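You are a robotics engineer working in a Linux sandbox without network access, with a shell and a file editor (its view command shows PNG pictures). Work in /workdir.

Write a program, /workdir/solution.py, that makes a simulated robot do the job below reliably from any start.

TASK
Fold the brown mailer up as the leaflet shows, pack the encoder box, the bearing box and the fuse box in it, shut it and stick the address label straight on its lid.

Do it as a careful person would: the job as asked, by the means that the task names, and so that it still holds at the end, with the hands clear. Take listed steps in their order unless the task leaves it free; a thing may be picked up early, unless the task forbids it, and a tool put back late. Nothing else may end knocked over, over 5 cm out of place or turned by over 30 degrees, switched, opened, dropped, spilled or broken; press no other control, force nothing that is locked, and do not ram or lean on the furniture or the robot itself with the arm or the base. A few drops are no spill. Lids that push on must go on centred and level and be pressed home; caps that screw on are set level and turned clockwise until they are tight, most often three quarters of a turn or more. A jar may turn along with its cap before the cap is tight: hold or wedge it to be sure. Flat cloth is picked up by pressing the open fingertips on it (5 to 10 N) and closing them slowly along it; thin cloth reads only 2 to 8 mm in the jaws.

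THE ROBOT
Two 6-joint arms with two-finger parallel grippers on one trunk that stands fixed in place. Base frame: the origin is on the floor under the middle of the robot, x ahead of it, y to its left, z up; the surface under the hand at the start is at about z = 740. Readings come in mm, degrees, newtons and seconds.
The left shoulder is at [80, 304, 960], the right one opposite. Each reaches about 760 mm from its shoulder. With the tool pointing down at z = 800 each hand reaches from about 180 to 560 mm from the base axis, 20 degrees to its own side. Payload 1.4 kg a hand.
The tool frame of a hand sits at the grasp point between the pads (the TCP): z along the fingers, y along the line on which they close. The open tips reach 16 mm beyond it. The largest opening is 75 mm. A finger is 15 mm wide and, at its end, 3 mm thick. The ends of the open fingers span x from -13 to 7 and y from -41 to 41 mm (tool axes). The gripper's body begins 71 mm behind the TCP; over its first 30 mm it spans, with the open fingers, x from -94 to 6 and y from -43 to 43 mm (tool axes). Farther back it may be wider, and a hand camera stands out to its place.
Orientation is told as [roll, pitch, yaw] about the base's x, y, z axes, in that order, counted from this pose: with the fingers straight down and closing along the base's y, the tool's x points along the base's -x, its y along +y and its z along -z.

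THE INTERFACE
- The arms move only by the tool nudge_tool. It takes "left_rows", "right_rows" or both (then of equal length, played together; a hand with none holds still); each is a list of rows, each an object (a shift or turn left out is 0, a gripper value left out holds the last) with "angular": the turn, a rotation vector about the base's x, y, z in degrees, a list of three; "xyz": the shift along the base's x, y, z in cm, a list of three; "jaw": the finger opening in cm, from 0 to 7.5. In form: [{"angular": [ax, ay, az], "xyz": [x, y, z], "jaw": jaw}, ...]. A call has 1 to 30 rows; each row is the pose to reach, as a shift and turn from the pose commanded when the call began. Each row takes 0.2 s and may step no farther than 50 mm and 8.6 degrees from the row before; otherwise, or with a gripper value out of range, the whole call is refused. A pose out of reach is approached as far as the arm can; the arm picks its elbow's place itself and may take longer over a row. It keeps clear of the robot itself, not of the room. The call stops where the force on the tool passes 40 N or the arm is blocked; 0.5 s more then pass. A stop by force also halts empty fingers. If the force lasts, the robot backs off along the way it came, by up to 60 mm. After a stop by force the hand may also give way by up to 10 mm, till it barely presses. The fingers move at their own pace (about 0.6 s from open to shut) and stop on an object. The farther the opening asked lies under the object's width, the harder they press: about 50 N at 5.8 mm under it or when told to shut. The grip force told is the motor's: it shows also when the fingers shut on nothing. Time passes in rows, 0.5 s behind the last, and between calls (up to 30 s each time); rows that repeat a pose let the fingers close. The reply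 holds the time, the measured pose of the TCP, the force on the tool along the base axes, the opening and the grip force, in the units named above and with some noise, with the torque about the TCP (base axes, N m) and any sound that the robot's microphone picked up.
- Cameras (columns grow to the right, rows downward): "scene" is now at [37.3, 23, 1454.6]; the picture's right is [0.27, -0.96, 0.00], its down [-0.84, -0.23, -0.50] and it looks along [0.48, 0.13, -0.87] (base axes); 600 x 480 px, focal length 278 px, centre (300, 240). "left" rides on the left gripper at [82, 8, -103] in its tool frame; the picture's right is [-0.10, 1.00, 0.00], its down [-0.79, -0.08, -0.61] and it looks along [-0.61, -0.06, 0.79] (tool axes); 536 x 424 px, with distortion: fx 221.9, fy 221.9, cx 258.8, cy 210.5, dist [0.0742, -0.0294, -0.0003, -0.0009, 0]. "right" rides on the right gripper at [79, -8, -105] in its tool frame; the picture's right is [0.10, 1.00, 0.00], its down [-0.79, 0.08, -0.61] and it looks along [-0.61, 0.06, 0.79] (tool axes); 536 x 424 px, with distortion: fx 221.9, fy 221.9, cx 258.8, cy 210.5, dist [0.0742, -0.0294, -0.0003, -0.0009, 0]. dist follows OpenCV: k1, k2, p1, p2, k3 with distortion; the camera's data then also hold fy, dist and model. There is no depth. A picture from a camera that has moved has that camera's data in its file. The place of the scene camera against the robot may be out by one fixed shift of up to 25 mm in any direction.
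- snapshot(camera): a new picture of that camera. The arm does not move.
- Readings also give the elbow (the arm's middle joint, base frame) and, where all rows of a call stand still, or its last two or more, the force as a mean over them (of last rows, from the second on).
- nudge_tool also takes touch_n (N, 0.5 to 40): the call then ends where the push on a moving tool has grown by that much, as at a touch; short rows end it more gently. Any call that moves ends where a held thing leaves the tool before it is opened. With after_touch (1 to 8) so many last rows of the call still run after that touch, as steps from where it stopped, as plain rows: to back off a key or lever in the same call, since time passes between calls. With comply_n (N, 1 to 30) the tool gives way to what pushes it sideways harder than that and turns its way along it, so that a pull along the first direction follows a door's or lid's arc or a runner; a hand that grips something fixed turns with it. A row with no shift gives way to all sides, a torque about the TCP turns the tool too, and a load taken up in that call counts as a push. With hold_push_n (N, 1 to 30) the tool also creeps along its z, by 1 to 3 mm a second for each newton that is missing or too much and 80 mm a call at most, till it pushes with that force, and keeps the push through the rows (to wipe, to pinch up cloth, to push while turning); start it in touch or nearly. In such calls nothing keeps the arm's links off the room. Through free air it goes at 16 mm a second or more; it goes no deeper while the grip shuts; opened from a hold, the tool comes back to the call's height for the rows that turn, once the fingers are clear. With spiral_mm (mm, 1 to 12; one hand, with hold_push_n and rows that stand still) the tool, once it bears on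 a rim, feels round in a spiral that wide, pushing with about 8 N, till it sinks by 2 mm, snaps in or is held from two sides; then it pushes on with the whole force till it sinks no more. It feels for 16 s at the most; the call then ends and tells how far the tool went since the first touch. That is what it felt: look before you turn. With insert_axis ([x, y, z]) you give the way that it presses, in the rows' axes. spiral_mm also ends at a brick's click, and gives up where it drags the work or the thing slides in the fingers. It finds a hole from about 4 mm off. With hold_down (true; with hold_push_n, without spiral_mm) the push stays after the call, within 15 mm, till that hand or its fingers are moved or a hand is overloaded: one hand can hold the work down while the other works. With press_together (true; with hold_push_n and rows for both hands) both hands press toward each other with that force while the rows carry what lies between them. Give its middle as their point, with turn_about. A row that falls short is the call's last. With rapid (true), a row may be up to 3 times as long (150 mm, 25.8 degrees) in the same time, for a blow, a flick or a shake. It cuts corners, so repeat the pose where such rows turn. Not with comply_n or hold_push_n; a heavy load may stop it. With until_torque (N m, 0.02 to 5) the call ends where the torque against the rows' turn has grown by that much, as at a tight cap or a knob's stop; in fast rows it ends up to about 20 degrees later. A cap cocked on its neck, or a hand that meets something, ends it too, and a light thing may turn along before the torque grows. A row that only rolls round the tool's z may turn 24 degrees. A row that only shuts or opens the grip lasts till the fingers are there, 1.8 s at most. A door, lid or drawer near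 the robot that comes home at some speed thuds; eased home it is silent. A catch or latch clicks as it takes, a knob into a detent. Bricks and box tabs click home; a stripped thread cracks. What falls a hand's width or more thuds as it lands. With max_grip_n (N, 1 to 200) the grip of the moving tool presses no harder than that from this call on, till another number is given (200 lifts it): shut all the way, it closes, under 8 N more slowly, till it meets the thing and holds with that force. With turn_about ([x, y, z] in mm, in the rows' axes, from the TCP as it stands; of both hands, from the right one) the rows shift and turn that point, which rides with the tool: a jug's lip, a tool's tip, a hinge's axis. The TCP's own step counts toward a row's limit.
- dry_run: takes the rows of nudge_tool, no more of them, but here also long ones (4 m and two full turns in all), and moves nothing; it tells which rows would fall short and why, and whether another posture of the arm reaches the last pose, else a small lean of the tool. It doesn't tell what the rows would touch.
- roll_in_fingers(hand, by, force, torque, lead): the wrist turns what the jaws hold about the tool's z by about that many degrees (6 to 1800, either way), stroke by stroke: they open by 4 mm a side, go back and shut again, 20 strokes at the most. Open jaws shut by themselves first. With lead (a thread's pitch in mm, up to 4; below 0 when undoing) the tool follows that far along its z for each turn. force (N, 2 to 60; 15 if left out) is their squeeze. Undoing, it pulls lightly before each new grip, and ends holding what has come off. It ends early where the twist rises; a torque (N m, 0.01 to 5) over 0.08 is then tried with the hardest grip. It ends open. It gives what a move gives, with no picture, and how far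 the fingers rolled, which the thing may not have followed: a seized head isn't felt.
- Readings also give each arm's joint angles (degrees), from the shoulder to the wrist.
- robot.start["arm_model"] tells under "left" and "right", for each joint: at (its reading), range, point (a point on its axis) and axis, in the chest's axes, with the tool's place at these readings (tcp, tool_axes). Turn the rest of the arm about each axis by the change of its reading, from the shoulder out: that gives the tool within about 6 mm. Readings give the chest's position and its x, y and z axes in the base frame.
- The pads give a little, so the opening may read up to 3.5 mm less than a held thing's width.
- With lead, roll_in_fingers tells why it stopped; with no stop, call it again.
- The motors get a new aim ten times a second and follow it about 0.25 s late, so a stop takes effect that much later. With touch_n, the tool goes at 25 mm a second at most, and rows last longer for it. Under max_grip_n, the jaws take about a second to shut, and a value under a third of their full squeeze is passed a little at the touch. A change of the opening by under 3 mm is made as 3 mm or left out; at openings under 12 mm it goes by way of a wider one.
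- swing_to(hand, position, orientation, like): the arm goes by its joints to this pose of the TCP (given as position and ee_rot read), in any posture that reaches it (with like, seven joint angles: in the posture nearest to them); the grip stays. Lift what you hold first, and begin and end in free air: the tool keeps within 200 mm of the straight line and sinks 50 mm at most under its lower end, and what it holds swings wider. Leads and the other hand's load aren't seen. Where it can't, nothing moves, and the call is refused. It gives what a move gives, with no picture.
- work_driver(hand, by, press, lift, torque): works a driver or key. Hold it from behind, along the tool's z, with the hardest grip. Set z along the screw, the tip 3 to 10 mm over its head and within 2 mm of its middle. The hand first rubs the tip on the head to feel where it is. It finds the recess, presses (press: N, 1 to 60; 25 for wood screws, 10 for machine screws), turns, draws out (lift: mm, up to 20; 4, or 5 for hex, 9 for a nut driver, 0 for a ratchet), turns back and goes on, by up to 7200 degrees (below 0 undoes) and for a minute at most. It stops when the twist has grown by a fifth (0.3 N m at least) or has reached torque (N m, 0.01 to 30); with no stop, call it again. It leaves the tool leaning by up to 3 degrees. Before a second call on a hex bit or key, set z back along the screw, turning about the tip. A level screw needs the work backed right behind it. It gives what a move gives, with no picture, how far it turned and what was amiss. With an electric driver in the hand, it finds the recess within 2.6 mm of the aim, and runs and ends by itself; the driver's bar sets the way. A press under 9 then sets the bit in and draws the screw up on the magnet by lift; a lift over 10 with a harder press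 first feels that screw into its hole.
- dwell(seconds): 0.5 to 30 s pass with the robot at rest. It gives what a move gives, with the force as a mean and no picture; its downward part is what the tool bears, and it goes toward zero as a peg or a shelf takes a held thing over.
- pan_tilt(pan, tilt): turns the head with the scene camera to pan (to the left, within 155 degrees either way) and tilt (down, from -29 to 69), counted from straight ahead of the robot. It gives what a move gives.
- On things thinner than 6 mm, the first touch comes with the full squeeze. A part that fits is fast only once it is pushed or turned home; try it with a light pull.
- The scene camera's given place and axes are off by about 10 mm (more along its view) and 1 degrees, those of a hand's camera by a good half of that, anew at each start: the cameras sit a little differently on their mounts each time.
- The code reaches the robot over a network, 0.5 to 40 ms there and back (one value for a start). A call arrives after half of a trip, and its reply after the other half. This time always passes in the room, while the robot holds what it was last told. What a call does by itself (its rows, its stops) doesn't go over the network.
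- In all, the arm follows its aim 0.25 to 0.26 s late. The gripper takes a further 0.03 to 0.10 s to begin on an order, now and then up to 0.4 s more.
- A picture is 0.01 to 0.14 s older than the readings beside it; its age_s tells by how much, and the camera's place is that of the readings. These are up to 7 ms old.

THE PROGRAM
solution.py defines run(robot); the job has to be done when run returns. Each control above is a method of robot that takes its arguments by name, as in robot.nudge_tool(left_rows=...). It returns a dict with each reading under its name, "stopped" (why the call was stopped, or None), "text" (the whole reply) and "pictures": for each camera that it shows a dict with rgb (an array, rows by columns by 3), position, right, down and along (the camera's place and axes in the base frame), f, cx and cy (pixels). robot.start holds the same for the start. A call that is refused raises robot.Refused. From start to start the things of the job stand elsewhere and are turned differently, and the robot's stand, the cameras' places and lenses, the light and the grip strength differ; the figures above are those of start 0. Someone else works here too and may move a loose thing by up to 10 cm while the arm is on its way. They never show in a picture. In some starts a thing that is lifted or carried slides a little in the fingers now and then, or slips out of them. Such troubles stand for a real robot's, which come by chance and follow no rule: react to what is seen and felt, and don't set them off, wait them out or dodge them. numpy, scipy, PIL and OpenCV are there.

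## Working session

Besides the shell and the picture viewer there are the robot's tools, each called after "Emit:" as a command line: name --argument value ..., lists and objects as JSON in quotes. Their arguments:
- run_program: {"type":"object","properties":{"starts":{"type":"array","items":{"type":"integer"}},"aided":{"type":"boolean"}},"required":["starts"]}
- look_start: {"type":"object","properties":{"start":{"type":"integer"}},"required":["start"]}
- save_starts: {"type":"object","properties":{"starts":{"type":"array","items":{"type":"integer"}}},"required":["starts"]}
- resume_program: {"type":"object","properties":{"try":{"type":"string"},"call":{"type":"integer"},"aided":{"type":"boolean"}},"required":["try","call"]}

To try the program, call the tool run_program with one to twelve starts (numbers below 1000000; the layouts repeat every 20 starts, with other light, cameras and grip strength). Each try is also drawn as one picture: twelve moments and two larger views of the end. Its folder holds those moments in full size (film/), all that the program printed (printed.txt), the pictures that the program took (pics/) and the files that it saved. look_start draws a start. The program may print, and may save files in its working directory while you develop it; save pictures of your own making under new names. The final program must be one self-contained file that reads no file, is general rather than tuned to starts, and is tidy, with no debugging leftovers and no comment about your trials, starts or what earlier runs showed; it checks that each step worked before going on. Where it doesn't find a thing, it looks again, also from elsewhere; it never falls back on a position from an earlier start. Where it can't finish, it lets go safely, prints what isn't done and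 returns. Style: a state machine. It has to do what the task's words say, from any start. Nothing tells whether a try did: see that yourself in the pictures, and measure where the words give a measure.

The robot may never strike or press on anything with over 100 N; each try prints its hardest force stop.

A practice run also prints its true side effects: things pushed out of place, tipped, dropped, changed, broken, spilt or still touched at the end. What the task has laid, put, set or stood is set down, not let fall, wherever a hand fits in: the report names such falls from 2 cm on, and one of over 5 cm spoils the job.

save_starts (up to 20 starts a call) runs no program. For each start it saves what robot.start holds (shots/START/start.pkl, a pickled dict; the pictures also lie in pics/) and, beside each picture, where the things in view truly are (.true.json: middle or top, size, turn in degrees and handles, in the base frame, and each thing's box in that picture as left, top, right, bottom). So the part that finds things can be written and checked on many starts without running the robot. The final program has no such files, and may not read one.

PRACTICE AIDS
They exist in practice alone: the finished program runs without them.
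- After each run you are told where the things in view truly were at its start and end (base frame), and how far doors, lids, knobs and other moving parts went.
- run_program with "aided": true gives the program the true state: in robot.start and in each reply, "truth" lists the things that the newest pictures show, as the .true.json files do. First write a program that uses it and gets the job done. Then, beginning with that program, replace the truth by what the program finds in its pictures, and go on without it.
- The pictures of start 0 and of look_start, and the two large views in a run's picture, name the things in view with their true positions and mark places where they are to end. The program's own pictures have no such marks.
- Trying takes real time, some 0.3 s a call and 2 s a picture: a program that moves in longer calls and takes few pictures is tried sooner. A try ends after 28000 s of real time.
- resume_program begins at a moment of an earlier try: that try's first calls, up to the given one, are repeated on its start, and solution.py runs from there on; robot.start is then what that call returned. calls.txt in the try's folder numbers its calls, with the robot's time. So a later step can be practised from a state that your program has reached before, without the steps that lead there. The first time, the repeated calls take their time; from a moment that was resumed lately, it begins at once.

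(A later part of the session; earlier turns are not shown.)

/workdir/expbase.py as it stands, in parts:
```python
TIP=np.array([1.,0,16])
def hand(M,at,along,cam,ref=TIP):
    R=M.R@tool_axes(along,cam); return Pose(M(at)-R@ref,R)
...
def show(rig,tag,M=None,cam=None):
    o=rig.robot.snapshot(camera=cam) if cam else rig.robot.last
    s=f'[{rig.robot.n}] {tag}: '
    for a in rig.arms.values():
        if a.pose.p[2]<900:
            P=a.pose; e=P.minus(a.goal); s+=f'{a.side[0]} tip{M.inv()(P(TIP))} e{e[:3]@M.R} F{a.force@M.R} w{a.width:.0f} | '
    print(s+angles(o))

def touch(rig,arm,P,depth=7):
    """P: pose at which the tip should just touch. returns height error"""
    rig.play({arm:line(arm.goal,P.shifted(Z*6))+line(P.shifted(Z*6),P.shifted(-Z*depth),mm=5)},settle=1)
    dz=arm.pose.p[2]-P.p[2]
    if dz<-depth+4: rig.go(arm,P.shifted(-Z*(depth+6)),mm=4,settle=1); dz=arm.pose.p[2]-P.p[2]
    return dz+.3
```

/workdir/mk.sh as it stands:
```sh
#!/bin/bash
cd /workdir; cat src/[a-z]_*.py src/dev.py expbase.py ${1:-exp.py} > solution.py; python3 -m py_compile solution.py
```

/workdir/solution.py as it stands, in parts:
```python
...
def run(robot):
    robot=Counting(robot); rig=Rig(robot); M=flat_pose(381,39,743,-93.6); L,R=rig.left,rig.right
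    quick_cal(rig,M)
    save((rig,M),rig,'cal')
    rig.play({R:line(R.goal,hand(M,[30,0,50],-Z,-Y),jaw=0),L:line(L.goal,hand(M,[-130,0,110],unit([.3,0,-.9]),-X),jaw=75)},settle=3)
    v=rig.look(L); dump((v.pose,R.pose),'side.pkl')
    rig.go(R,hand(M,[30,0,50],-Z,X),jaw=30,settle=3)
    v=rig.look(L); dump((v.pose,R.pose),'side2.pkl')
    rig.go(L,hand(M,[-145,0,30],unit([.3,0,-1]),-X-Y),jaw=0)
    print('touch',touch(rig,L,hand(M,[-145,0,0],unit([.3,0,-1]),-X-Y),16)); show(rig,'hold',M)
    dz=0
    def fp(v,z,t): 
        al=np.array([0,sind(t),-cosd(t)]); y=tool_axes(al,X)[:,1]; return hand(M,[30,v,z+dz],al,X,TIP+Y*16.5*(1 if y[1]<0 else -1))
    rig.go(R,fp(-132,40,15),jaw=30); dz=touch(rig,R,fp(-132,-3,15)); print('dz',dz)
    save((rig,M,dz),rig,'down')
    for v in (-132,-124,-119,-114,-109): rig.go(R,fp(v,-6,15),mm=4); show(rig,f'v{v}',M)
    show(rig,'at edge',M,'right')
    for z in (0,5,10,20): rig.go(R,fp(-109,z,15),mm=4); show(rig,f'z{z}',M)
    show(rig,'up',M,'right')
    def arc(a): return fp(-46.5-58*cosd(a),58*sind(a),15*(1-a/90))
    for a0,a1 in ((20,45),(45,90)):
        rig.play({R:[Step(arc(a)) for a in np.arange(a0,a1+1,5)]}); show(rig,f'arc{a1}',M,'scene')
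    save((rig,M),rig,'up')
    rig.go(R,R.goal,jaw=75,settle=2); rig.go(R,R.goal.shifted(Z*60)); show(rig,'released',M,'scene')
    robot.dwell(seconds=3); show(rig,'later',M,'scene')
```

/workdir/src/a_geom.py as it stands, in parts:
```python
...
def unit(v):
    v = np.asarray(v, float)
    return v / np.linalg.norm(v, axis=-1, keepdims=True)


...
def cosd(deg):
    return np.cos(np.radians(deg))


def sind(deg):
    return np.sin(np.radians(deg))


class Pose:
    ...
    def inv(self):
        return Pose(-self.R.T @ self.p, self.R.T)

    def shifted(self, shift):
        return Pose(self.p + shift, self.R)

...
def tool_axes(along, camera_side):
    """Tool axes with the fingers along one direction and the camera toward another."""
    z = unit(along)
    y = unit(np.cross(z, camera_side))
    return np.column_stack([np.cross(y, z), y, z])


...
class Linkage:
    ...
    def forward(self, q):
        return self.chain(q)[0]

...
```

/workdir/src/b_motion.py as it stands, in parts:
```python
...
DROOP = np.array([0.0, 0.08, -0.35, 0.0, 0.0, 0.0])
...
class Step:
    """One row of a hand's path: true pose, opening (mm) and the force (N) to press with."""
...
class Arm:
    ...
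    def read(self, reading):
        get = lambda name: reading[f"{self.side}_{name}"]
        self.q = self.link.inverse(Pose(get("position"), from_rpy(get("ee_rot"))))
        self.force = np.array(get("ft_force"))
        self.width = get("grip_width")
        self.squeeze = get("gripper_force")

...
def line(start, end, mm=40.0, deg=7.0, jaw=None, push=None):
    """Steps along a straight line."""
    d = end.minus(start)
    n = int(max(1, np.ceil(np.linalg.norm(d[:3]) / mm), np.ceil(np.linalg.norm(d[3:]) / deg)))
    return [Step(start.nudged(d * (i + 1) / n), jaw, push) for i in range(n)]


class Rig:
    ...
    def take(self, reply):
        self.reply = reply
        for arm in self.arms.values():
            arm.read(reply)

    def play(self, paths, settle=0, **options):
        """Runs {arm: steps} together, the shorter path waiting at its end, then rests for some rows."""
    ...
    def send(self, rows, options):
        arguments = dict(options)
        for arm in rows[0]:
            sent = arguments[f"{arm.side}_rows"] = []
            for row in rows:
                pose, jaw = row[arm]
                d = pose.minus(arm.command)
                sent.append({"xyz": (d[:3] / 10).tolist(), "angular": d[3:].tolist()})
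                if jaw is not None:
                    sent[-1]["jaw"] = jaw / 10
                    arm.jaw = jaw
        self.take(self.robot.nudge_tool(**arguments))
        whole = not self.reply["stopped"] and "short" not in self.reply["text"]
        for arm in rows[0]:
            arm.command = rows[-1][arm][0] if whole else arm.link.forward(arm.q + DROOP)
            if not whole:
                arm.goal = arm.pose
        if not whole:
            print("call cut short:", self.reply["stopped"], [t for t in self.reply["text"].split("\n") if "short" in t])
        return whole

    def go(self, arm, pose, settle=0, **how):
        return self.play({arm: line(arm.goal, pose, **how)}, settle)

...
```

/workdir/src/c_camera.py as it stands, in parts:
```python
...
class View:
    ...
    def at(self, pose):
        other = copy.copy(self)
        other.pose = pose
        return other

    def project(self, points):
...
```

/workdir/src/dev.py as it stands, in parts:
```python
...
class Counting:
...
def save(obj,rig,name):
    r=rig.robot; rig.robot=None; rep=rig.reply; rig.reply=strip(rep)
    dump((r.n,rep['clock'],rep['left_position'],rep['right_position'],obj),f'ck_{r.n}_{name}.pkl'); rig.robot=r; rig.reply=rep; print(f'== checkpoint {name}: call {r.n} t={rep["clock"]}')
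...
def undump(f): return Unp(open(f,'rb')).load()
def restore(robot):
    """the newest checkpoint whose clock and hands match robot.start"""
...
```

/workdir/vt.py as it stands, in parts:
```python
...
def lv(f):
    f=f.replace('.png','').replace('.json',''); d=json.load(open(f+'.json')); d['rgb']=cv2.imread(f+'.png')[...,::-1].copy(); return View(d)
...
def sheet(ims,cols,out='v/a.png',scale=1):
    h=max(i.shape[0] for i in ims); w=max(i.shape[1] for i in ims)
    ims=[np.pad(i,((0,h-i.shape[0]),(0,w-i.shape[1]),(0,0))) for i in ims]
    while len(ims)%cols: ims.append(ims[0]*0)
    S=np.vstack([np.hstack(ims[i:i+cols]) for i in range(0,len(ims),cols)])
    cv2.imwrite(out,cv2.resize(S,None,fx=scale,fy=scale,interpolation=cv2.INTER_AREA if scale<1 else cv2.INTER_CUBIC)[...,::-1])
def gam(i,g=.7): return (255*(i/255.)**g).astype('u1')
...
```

View /workdir/v/a.png

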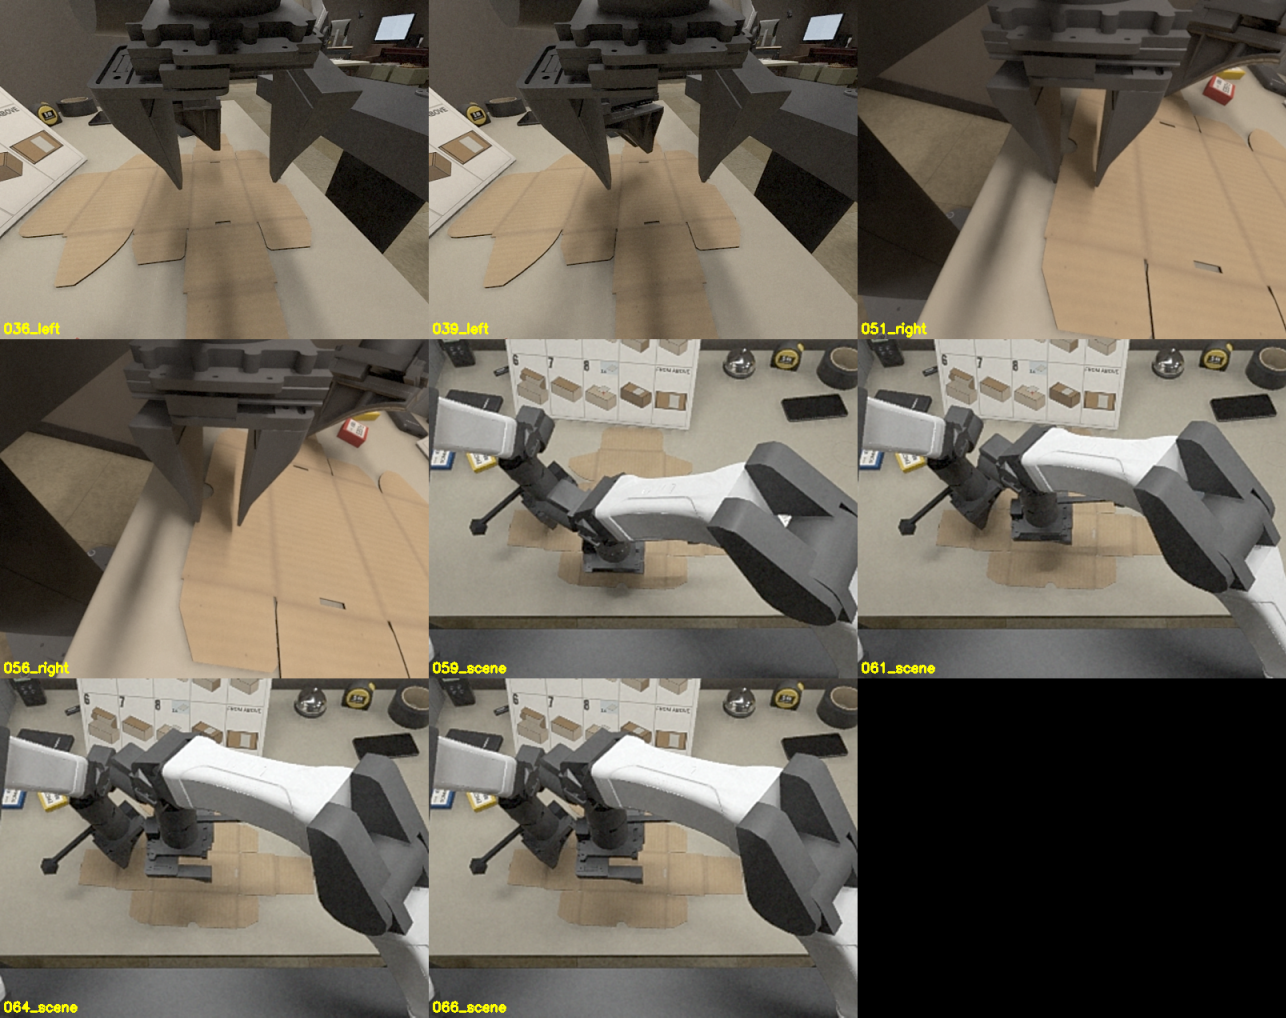

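```bash
cd /workdir; python3 - <<'E'
from vt import *
d='runs/008_start4'; ims=[]
for n,f in (('036_left','side.pkl'),('039_left','side2.pkl')):
    v=lv(f'{d}/pics/{n}'); C,T=undump(f'{d}/{f}'); v=v.at(C)
    # resample onto the tool's plane facing the camera
    a,b=np.meshgrid(np.arange(-110,50,.3),np.arange(-90,30,.3))
    P=np.stack([a,0*a,b],-1) if f=='side.pkl' else np.stack([0*a,a+30,b],-1)
    m=v.project(T(P)).astype('f4'); im=gam(cv2.remap(v.rgb,m[...,0],m[...,1],cv2.INTER_CUBIC),.5)
    for x in range(-100,50,20):
        cv2.line(im,(int((x+110)/.3),390),(int((x+110)/.3),400),(0,255,0)); cv2.putText(im,str(x+(0 if f=='side.pkl' else 30)),(int((x+110)/.3),385),0,.4,(0,255,0))
    for z in range(-80,30,20): cv2.putText(im,f'-{z}' if z>=0 else f'{z}',(0,int((z+90)/.3)+4),0,.4,(0,255,0))
    ims.append(im)
sheet(ims,2)
s=open('src/b_motion.py').read()
s=s.replace("arm.link.forward(arm.q + DROOP)","arm.link.forward(arm.q + DROOP + arm.lead)")
open('src/b_motion.py','w').write(s)
s=open('expbase.py').read()
s=s.replace("s+=f'{a.side[0]} tip{M.inv()(P(TIP))} e","s+=f'{a.side[0]} tip{M.inv()(P(getattr(a,\"ref\",TIP)))} e")
s+='''
def resume(robot):
    n,obj=restore(robot); robot=Counting(robot,n); obj[0].robot=robot; obj[0].take(robot.start); return (robot,)+tuple(obj)
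'''
open('expbase.py','w').write(s)
E
cat > exp.py <<'E'
def run(robot):
    robot,rig,M=resume(robot); L,R=rig.left,rig.right
    H=hand(M,[60,0,0],unit([-.25,0,-1]),X)
    dz=0
    def fp(u,z,t): 
        al=np.array([sind(t),0,-cosd(t)]); y=tool_axes(al,-Y)[:,1]; L.ref=TIP+Y*15*(1 if y[0]<0 else -1); return hand(M,[u,-15,z+dz],al,-Y,L.ref)
    rig.play({R:line(R.goal,H.shifted(Z*30),jaw=70),L:line(L.goal,fp(-252,30,30),jaw=30)})
    print('touch',touch(rig,R,H,22)); show(rig,'hold',M)
    dz=touch(rig,L,fp(-250,-3,30)); print('dz',dz)
    save((rig,M,dz),rig,'down')
    pu=M.R@X
    rig.play({L:line(L.goal,fp(-239.5,-5,30),mm=4)+[Step(fp(-239.5,-5,30),push=pu*f) for f in (1,2,3,4)]},settle=1)
    show(rig,'at edge',M,'left')
    for z in (0,4,8): rig.play({L:[Step(fp(-239.5,z,30),push=pu*4)]},settle=1); show(rig,f'z{z}',M)
    rig.go(L,fp(-220,25,30),mm=5); show(rig,'up',M,'left'); show(rig,'up',M,'right')
    def arc(a): return fp(-88-125*cosd(a),125*sind(a),30+a/3)
    save((rig,M),rig,'up')
    rig.play({L:[Step(arc(a)) for a in np.arange(10,41,5)]}); show(rig,f'arc',M,'scene')
    rig.go(L,L.goal.shifted(L.goal.R[:,2]*-50),jaw=60,settle=2); show(rig,'released',M,'scene')
    robot.dwell(seconds=3); show(rig,'later',M,'scene')
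E
./mk.sh
```

```text
(no output)
```

View /workdir/v/a.png

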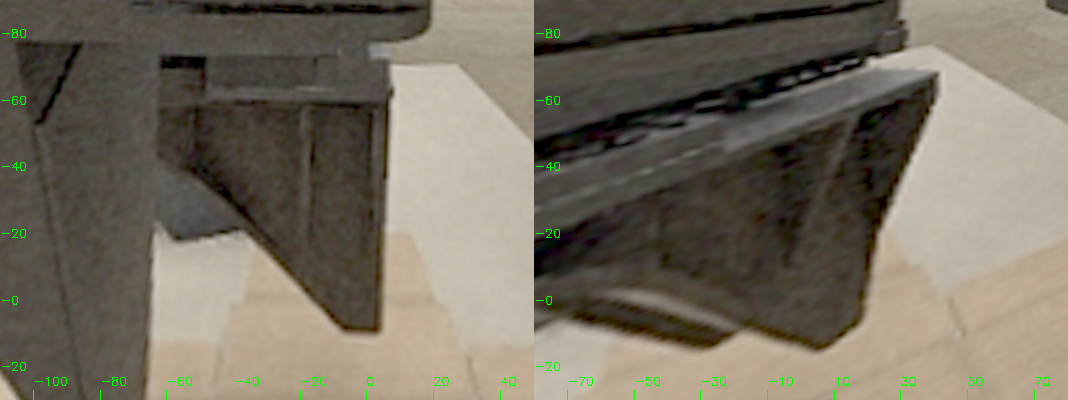

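Emit:
resume_program --try "008_start4" --call 27 --aided true

```text
start 4: the program ran to its end; ended at 67 s after 17 calls; force stops 0; side effects: parcel is still touched; picture: runs/009_start4/film.png
truly, at the start (base frame, mm): brown mailer middle [381.0, 39.0, 741.0], turned -94.0 degrees; encoder box middle [578.0, 373.0, 748.0], turned 28.0 degrees; brown mailer inside top [385.0, 39.0, 743.0], turned -94.0 degrees; bearing box middle [576.0, 457.0, 748.0], turned 180.0 degrees; fuse box middle [517.0, 258.0, 748.0], turned -120.0 degrees; address label middle [377.0, -287.0, 815.0], turned -67.0 degrees; label feeder middle [420.0, -268.0, 777.0], turned -67.0 degrees; brown mailer right inner wall middle [368.0, -165.0, 741.0], turned to -0.0 degrees (shut 90.0, open 0.0); brown mailer right wall top middle [371.0, -126.0, 741.0], turned to -0.0 degrees (shut 90.0, open 0.0); brown mailer right outer wall middle [373.0, -86.0, 741.0], turned to -0.0 degrees (shut 90.0, open 0.0); brown mailer right front ear middle [293.0, -61.0, 741.0], turned to -0.0 degrees (shut 90.0, open 0.0); brown mailer right back ear middle [456.0, -71.0, 741.0], turned to 0.0 degrees (shut 90.0, open 0.0); brown mailer left inner wall middle [394.0, 242.0, 741.0], turned to -0.0 degrees (shut 90.0, open 0.0); brown mailer right lid wing middle [537.0, -74.0, 741.0], turned to 0.0 degrees (shut 90.0, open 0.0)
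truly, at the end (base frame, mm): brown mailer middle [381.0, 39.0, 741.0], turned -94.0 degrees; encoder box middle [578.0, 373.0, 748.0], turned 28.0 degrees; brown mailer inside top [385.0, 39.0, 743.0], turned -94.0 degrees; bearing box middle [576.0, 457.0, 748.0], turned 180.0 degrees; fuse box middle [517.0, 258.0, 748.0], turned -120.0 degrees; brown mailer right outer wall middle [373.0, -86.0, 742.0], turned to 0.0 degrees (shut 90.0, open 0.0); brown mailer right back ear middle [456.0, -71.0, 741.0], turned to 0.0 degrees (shut 90.0, open 0.0); brown mailer right front ear middle [293.0, -61.0, 742.0], turned to 0.0 degrees (shut 90.0, open 0.0); brown mailer right wall top middle [371.0, -126.0, 742.0], turned to -0.0 degrees (shut 90.0, open 0.0); brown mailer back wall middle [464.0, 34.0, 742.0], turned to -0.0 degrees (shut 90.0, open 0.0); brown mailer front wall middle [299.0, 44.0, 742.0], turned to 0.0 degrees (shut 90.0, open 0.0); brown mailer right inner wall middle [369.0, -164.0, 742.0], turned to -0.0 degrees (shut 90.0, open 0.0); brown mailer left inner wall middle [394.0, 242.0, 742.0], turned to -0.0 degrees (shut 90.0, open 0.0); brown mailer left wall top middle [391.0, 203.0, 742.0], turned to -0.0 degrees (shut 90.0, open 0.0); brown mailer right lid wing middle [537.0, -74.0, 741.0], turned to 0.0 degrees (shut 90.0, open 0.0); brown mailer lid middle [545.0, 29.0, 742.0], turned to -0.0 degrees (shut 90.0, open 0.0)
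truly, parts that move: brown mailer right inner wall turns from 90 (shut) to 0 (open) degrees: -0 at the start, -0 to -0 on the way, -0 at the end; brown mailer right wall top turns from 90 (shut) to 0 (open) degrees: -0 at the start, -0 to -0 on the way, -0 at the end; brown mailer right outer wall turns from 90 (shut) to 0 (open) degrees: -0 at the start, -0 to -0 on the way, 0 at the end; brown mailer right front ear turns from 90 (shut) to 0 (open) degrees: -0 at the start, -0 to -0 on the way, 0 at the end; brown mailer right back ear turns from 90 (shut) to 0 (open) degrees: 0 at the start, 0 to 0 on the way, 0 at the end; brown mailer left inner wall turns from 90 (shut) to 0 (open) degrees: -0 at the start, -0 to -0 on the way, -0 at the end; brown mailer right lid wing turns from 90 (shut) to 0 (open) degrees: 0 at the start, 0 to 0 on the way, 0 at the end; brown mailer left wall top turns from 90 (shut) to 0 (open) degrees: -0 at the start, -0 to -0 on the way, -0 at the end
restored /workdir/runs/008_start4/ck_27_cal.pkl
touch -5.476759371292542
[29] hold: l tip[-252.7  -16.6   27.6] e[-0.7 -1.4 -2.4] F[ 2.7 -4.1 -0.1] w30 | r tip[58.2  0.5 -5.8] e[-1.8  0.5 16.2] F[-0.6  1.2 13.5] w70 | M[381, 39, 741] -94 t0 
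dz 5.829770027391464
== checkpoint down: call 30 t=52.9
[32] at edge: l tip[-234.   -19.4    4.7] e[ 5.1 -3.8  4. ] F[-3.1  1.1  0.5] w30 | r tip[58.4  0.7 -5.9] e[-1.6  0.7 16.1] F[-0.   0.3 14.5] w70 | M[381, 39, 741] -94 t0 
[33] z0: l tip[-233.3  -19.5    4.4] e[ 5.7 -4.  -1.4] F[-1.   5.4 -3. ] w30 | r tip[58.3  0.6 -5.9] e[-1.7  0.7 16.1] F[ 0.7  0.9 14.7] w70 | M[381, 39, 741] -94 t0 
[34] z4: l tip[-234.1  -16.9    7.4] e[ 5.  -1.6 -2.4] F[-1.3  3.6 -2.3] w30 | r tip[58.4  0.7 -5.9] e[-1.5  0.7 16.1] F[-0.2 -0.4 14.8] w70 | M[381, 39, 741] -94 t0 
[35] z8: l tip[-233.3  -22.3   13.5] e[ 5.7 -6.6 -0.2] F[-0.9  3.8 -2.7] w30 | r tip[58.2  0.5 -5.9] e[-1.7  0.5 16.1] F[ 0.5  1.5 14.6] w70 | M[381, 39, 741] -94 t0 
[37] up: l tip[-220.2  -18.6   27.4] e[-0.2 -3.2 -3.4] F[-1.7  4.7 -1.7] w30 | r tip[58.2  0.4 -5.9] e[-1.7  0.4 16.1] F[ 0.7 -0.8 13.8] w70 | M[381, 39, 741] -94 t0 
[38] up: l tip[-220.2  -18.6   27.4] e[-0.2 -3.2 -3.4] F[-1.7  4.7 -1.7] w30 | r tip[58.2  0.4 -5.9] e[-1.7  0.4 16.1] F[ 0.7 -0.8 13.8] w70 | M[381, 39, 741] -94 t0 
== checkpoint up: call 38 t=59.8
[40] arc: l tip[-183.8  -15.7   84. ] e[ 0.1 -0.6 -2.2] F[-0.2 -1.1 -1.8] w30 | r tip[58.2  0.4 -5.9] e[-1.7  0.5 16.1] F[-0.1  0.3 13.5] w70 | M[381, 39, 741] -94 t0 
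[42] released: l tip[-222.4  -13.4  122. ] e[-4.3  1.6 -0.5] F[ 0.3 -0.4 -2.8] w60 | r tip[58.1  0.4 -5.9] e[-1.8  0.5 16.1] F[ 0.6 -1.  13.5] w70 | M[381, 39, 741] -94 t0 
[44] later: l tip[-222.4  -13.4  122. ] e[-4.3  1.6 -0.5] F[ 0.3 -0.4 -2.8] w60 | r tip[58.1  0.4 -5.9] e[-1.8  0.5 16.1] F[ 0.6 -1.  13.5] w70 | M[381, 39, 741] -94 t0
```

```bash
cd /workdir && ls && cat mk.sh && wc -l src/*.py expbase.py vt.py && ls runs
```

```text
__pycache__
cal1.pkl
cal1.py
cal2.py
cam.py
exp.py
expbase.py
fit0.py
kin.py
lib0.py
mk.sh
pics
runs
shots
solution.py
src
start0
t1.py
v
vt.py
#!/bin/bash
cd /workdir; cat src/[a-z]_*.py src/dev.py expbase.py ${1:-exp.py} > solution.py; python3 -m py_compile solution.py
  155 src/a_geom.py
  147 src/b_motion.py
   54 src/c_camera.py
  131 src/d_blank.py
   42 src/dev.py
   34 expbase.py
   22 vt.py
  585 total
002_start4
003_start4
004_start4
004_start8
005_start19
005_start3
005_start4
006_start4
007_start4
008_start4
009_start4
```

```bash
cd /workdir && cat src/a_geom.py src/b_motion.py
```

```text
import copy

import cv2
import numpy as np
from scipy.optimize import least_squares
from scipy.spatial.transform import Rotation

X, Y, Z = np.eye(3)
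SIDES = ("left", "right")


# ------------------------------------------------------------------ geometry

def unit(v):
    v = np.asarray(v, float)
    return v / np.linalg.norm(v, axis=-1, keepdims=True)


def turn(rotvec):
    """Matrix of a rotation vector in degrees."""
    return cv2.Rodrigues(np.radians(np.asarray(rotvec, float)))[0]


def rotvec(R):
    return Rotation.from_matrix(R).as_rotvec(degrees=True)


def wrap(deg, period=360.0):
    return (deg + period / 2) % period - period / 2


def cosd(deg):
    return np.cos(np.radians(deg))


def sind(deg):
    return np.sin(np.radians(deg))


class Pose:
    """A rigid frame: origin p (mm) and axes R (columns)."""

    def __init__(self, p=(0, 0, 0), R=np.eye(3)):
        self.p = np.array(p, float)
        self.R = np.array(R, float)

    def __mul__(self, other):
        return Pose(self.p + self.R @ other.p, self.R @ other.R)

    def __call__(self, points):
        return np.asarray(points, float) @ self.R.T + self.p

    def inv(self):
        return Pose(-self.R.T @ self.p, self.R.T)

    def shifted(self, shift):
        return Pose(self.p + shift, self.R)

    def nudged(self, six):
        return Pose(self.p + six[:3], turn(six[3:6]) @ self.R)

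    def minus(self, other):
        return np.r_[self.p - other.p, rotvec(self.R @ other.R.T)]

    def toward(self, other, share):
        return self.nudged(other.minus(self) * share)

    @property
    def yaw(self):
        return np.degrees(np.arctan2(self.R[1, 0], self.R[0, 0]))


def flat_pose(x, y, z, yaw):
    return Pose((x, y, z), turn(Z * yaw))


FINGERS_DOWN = np.diag([-1.0, 1.0, -1.0])


def from_rpy(rpy):
    return Rotation.from_euler("xyz", rpy, degrees=True).as_matrix() @ FINGERS_DOWN


def tool_axes(along, camera_side):
    """Tool axes with the fingers along one direction and the camera toward another."""
    z = unit(along)
    y = unit(np.cross(z, camera_side))
    return np.column_stack([np.cross(y, z), y, z])


# ---------------------------------------------------------------- kinematics

JOINT_MIN = np.array([-148, -88, 15, -88, 2, -118.0])
JOINT_MAX = np.array([173, 118, 175, 88, 178, 118.0])
UPPER_ARM, FOREARM, WRIST = 264.0, np.array([245.0, 0, 60]), 74.0
WRIST_TO_TCP = np.array([44.0, 0, 166.3])
TOOL_AT_ZERO = np.array([[0, 0, 1], [0, 1, 0], [-1, 0, 0.0]])


class Linkage:
    """One arm's kinematics; joint angles in degrees as the robot reads them."""

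    def __init__(self, side):
        self.sign = 1 if side == "right" else -1
        self.root = np.array([60.0, -300.0 * self.sign, 960.0])

    def chain(self, q):
        """The tool's pose, and a point and the axis of each joint."""
        s = self.sign
        R1 = turn(Z * s * q[0])
        R2 = R1 @ turn(Y * q[1])
        R3 = R2 @ turn(Y * (q[2] - 90))
        R4 = R3 @ turn(Y * q[3])
        R5 = R4 @ turn(Z * s * (90 - q[4]))
        R = R5 @ turn(X * s * q[5]) @ TOOL_AT_ZERO
        shoulder = self.root + 20 * R1[:, 0]
        elbow = shoulder + UPPER_ARM * R2[:, 2]
        bend = elbow + R3 @ FOREARM
        wrist = bend + WRIST * R4[:, 0]
        points = np.array([self.root, shoulder, elbow, bend, wrist, wrist])
        axes = np.array([s * Z, R1[:, 1], R1[:, 1], R1[:, 1], -s * R4[:, 2], s * R5[:, 0]])
        return Pose(wrist + R @ WRIST_TO_TCP, R), points, axes

    def forward(self, q):
        return self.chain(q)[0]

    def inverse(self, pose):
        """Joint angles for a pose; beyond reach the elbow's angle comes out under its limit."""
        d = pose.p - pose.R @ WRIST_TO_TCP - self.root
        azimuth = np.degrees(np.arctan2(d[1], d[0]))
        R = turn(-Z * azimuth) @ pose.R
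        swing = np.degrees(np.arcsin(np.clip(R[1, 2], -1, 1)))
        pitch = wrap(np.degrees(np.arctan2(-R[2, 2], R[0, 2])) - 90) + 90
        out = np.hypot(d[0], d[1]) - 20 - WRIST * cosd(pitch)
        up = d[2] + WRIST * sind(pitch)
        fore = np.linalg.norm(FOREARM)
        c = (out ** 2 + up ** 2 - UPPER_ARM ** 2 - fore ** 2) / (2 * UPPER_ARM * fore)
        bend = np.arccos(np.clip(c, -1, 1))
        q2 = np.degrees(np.arctan2(out, up) - np.arctan2(fore * np.sin(bend), UPPER_ARM + fore * np.cos(bend)))
        q3 = np.degrees(bend + np.arctan2(FOREARM[2], FOREARM[0]))
        M = (turn(Y * pitch) @ turn(Z * swing)).T @ R
        roll = np.degrees(np.arctan2(M[1, 0], -M[2, 0]))
        s = self.sign
        return np.array([s * azimuth, q2, q3 - 100 * max(c - 1, 0), pitch - q2 - q3 + 90, 90 - s * swing, s * roll])

    def margin(self, pose):
        """Degrees left to the nearest joint limit; below zero the pose is out of reach."""
        q = self.inverse(pose)
        return min((q - JOINT_MIN).min(), (JOINT_MAX - q).min())

    def jacobian(self, q):
        """Metres of the TCP per radian of each joint."""
        pose, points, axes = self.chain(q)
        return np.cross(axes, (pose.p - points) / 1000).T


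# -------------------------------------------------------------------- motion

PLAY = np.array([0.47, 1.36, 1.1, 1.36, 1.13, 1.03])     # degrees by which friction holds each joint back
DROOP = np.array([0.0, 0.08, -0.35, 0.0, 0.0, 0.0])
STIFFNESS = np.array([80.0, 80, 80, 10, 10, 10])         # N m per radian
BACKLASH = np.array([0.27, 0.1, 0.08, 0.25, 0.27, 0.22])
MID_POSTURE = np.array([35.0, 60, 55, 50, 90, 0])
ROW_MM, ROW_DEG, MAX_ROWS = 48.0, 8.3, 30


def joint_error(q, terms):
    """Each joint's error as a constant and a slope over its travel."""
    return terms[:6] + terms[6:] * (q - MID_POSTURE) / 60


class Step:
    """One row of a hand's path: true pose, opening (mm) and the force (N) to press with."""

    def __init__(self, pose, jaw=None, push=None):
        self.pose, self.jaw, self.push = pose, jaw, push


class Arm:
    def __init__(self, side, reading):
        self.side = side
        self.link = Linkage(side)
        self.offset = np.zeros(12)
        self.mount = None
        self.read(reading)
        self.command = self.link.forward(self.q)
        self.lead = np.zeros(6)
        self.goal = self.pose
        self.jaw = self.width

    def read(self, reading):
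        get = lambda name: reading[f"{self.side}_{name}"]
        self.q = self.link.inverse(Pose(get("position"), from_rpy(get("ee_rot"))))
        self.force = np.array(get("ft_force"))
        self.width = get("grip_width")
        self.squeeze = get("gripper_force")

    def error(self, q):
        """True joint angles less the ones read."""
        return joint_error(q, self.offset)

    @property
    def pose(self):
        return self.link.forward(self.q_link + self.error(self.q))

    @property
    def q_link(self):
        """The joint readings less the gears' backlash on the side to which each motor pushes."""
        return self.q - BACKLASH * np.clip((self.link.inverse(self.command) - self.q) / PLAY, -1, 1)

    def joints_for(self, pose):
        q = self.link.inverse(pose)
        return q - self.error(q - self.error(q))

    def commands(self, steps):
        """Poses to command so that the joints, held back by friction, follow the steps."""
        q, poses = self.q.copy(), []
        for step in steps:
            wanted = self.joints_for(step.pose)
            moving = np.abs(wanted - q) > 0.2
            self.lead = np.where(moving, np.sign(wanted - q) * PLAY, 0.7 * self.lead)
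            q = np.where(moving, wanted, q)
            aim = wanted + self.lead * (1 + BACKLASH / PLAY) + DROOP
            if step.push is not None:
                aim = aim + np.degrees(self.link.jacobian(wanted).T @ step.push / STIFFNESS)
            poses.append(self.link.forward(np.clip(aim, JOINT_MIN + 0.5, JOINT_MAX - 0.5)))
        return poses


def line(start, end, mm=40.0, deg=7.0, jaw=None, push=None):
    """Steps along a straight line."""
    d = end.minus(start)
    n = int(max(1, np.ceil(np.linalg.norm(d[:3]) / mm), np.ceil(np.linalg.norm(d[3:]) / deg)))
    return [Step(start.nudged(d * (i + 1) / n), jaw, push) for i in range(n)]


class Rig:
    """Both arms, moved by true poses."""

    def __init__(self, robot):
        self.robot = robot
        self.arms = {side: Arm(side, robot.start) for side in SIDES}
        self.left, self.right = self.arms["left"], self.arms["right"]
        self.reply = robot.start

    def take(self, reply):
        self.reply = reply
        for arm in self.arms.values():
            arm.read(reply)

    def play(self, paths, settle=0, **options):
        """Runs {arm: steps} together, the shorter path waiting at its end, then rests for some rows."""
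        count = max(len(steps) for steps in paths.values()) + settle
        tracks = {}
        for arm, steps in paths.items():
            aims = list(zip(arm.commands(steps), (step.jaw for step in steps)))
            tracks[arm] = [(arm.command, None)] + aims + aims[-1:] * (count - len(steps))
            arm.goal = steps[-1].pose
        rows = []
        for i in range(count):
            gaps = [track[i + 1][0].minus(track[i][0]) for track in tracks.values()]
            parts = int(max(max(np.linalg.norm(g[:3]) / ROW_MM, np.linalg.norm(g[3:]) / ROW_DEG) for g in gaps)) + 1
            for k in range(1, parts + 1):
                rows.append({arm: (track[i][0].toward(track[i + 1][0], k / parts), track[i + 1][1])
                             for arm, track in tracks.items()})
        for first in range(0, len(rows), MAX_ROWS):
            if not self.send(rows[first:first + MAX_ROWS], options):
                return False
        return True

    def send(self, rows, options):
        arguments = dict(options)
        for arm in rows[0]:
            sent = arguments[f"{arm.side}_rows"] = []
            for row in rows:
                pose, jaw = row[arm]
                d = pose.minus(arm.command)
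                sent.append({"xyz": (d[:3] / 10).tolist(), "angular": d[3:].tolist()})
                if jaw is not None:
                    sent[-1]["jaw"] = jaw / 10
                    arm.jaw = jaw
        self.take(self.robot.nudge_tool(**arguments))
        whole = not self.reply["stopped"] and "short" not in self.reply["text"]
        for arm in rows[0]:
            arm.command = rows[-1][arm][0] if whole else arm.link.forward(arm.q + DROOP + arm.lead)
            if not whole:
                arm.goal = arm.pose
        if not whole:
            print("call cut short:", self.reply["stopped"], [t for t in self.reply["text"].split("\n") if "short" in t])
        return whole

    def go(self, arm, pose, settle=0, **how):
        return self.play({arm: line(arm.goal, pose, **how)}, settle)

    def look(self, arm):
        """A picture from a hand's camera, placed by the calibration."""
        view = View(self.robot.snapshot(camera=arm.side)["pictures"][arm.side])
        if arm.mount is None:
            arm.mount = arm.link.forward(arm.q).inv() * view.pose
        view.arm, view.q = arm, arm.q_link
        return view.at(arm.pose * arm.mount)
```

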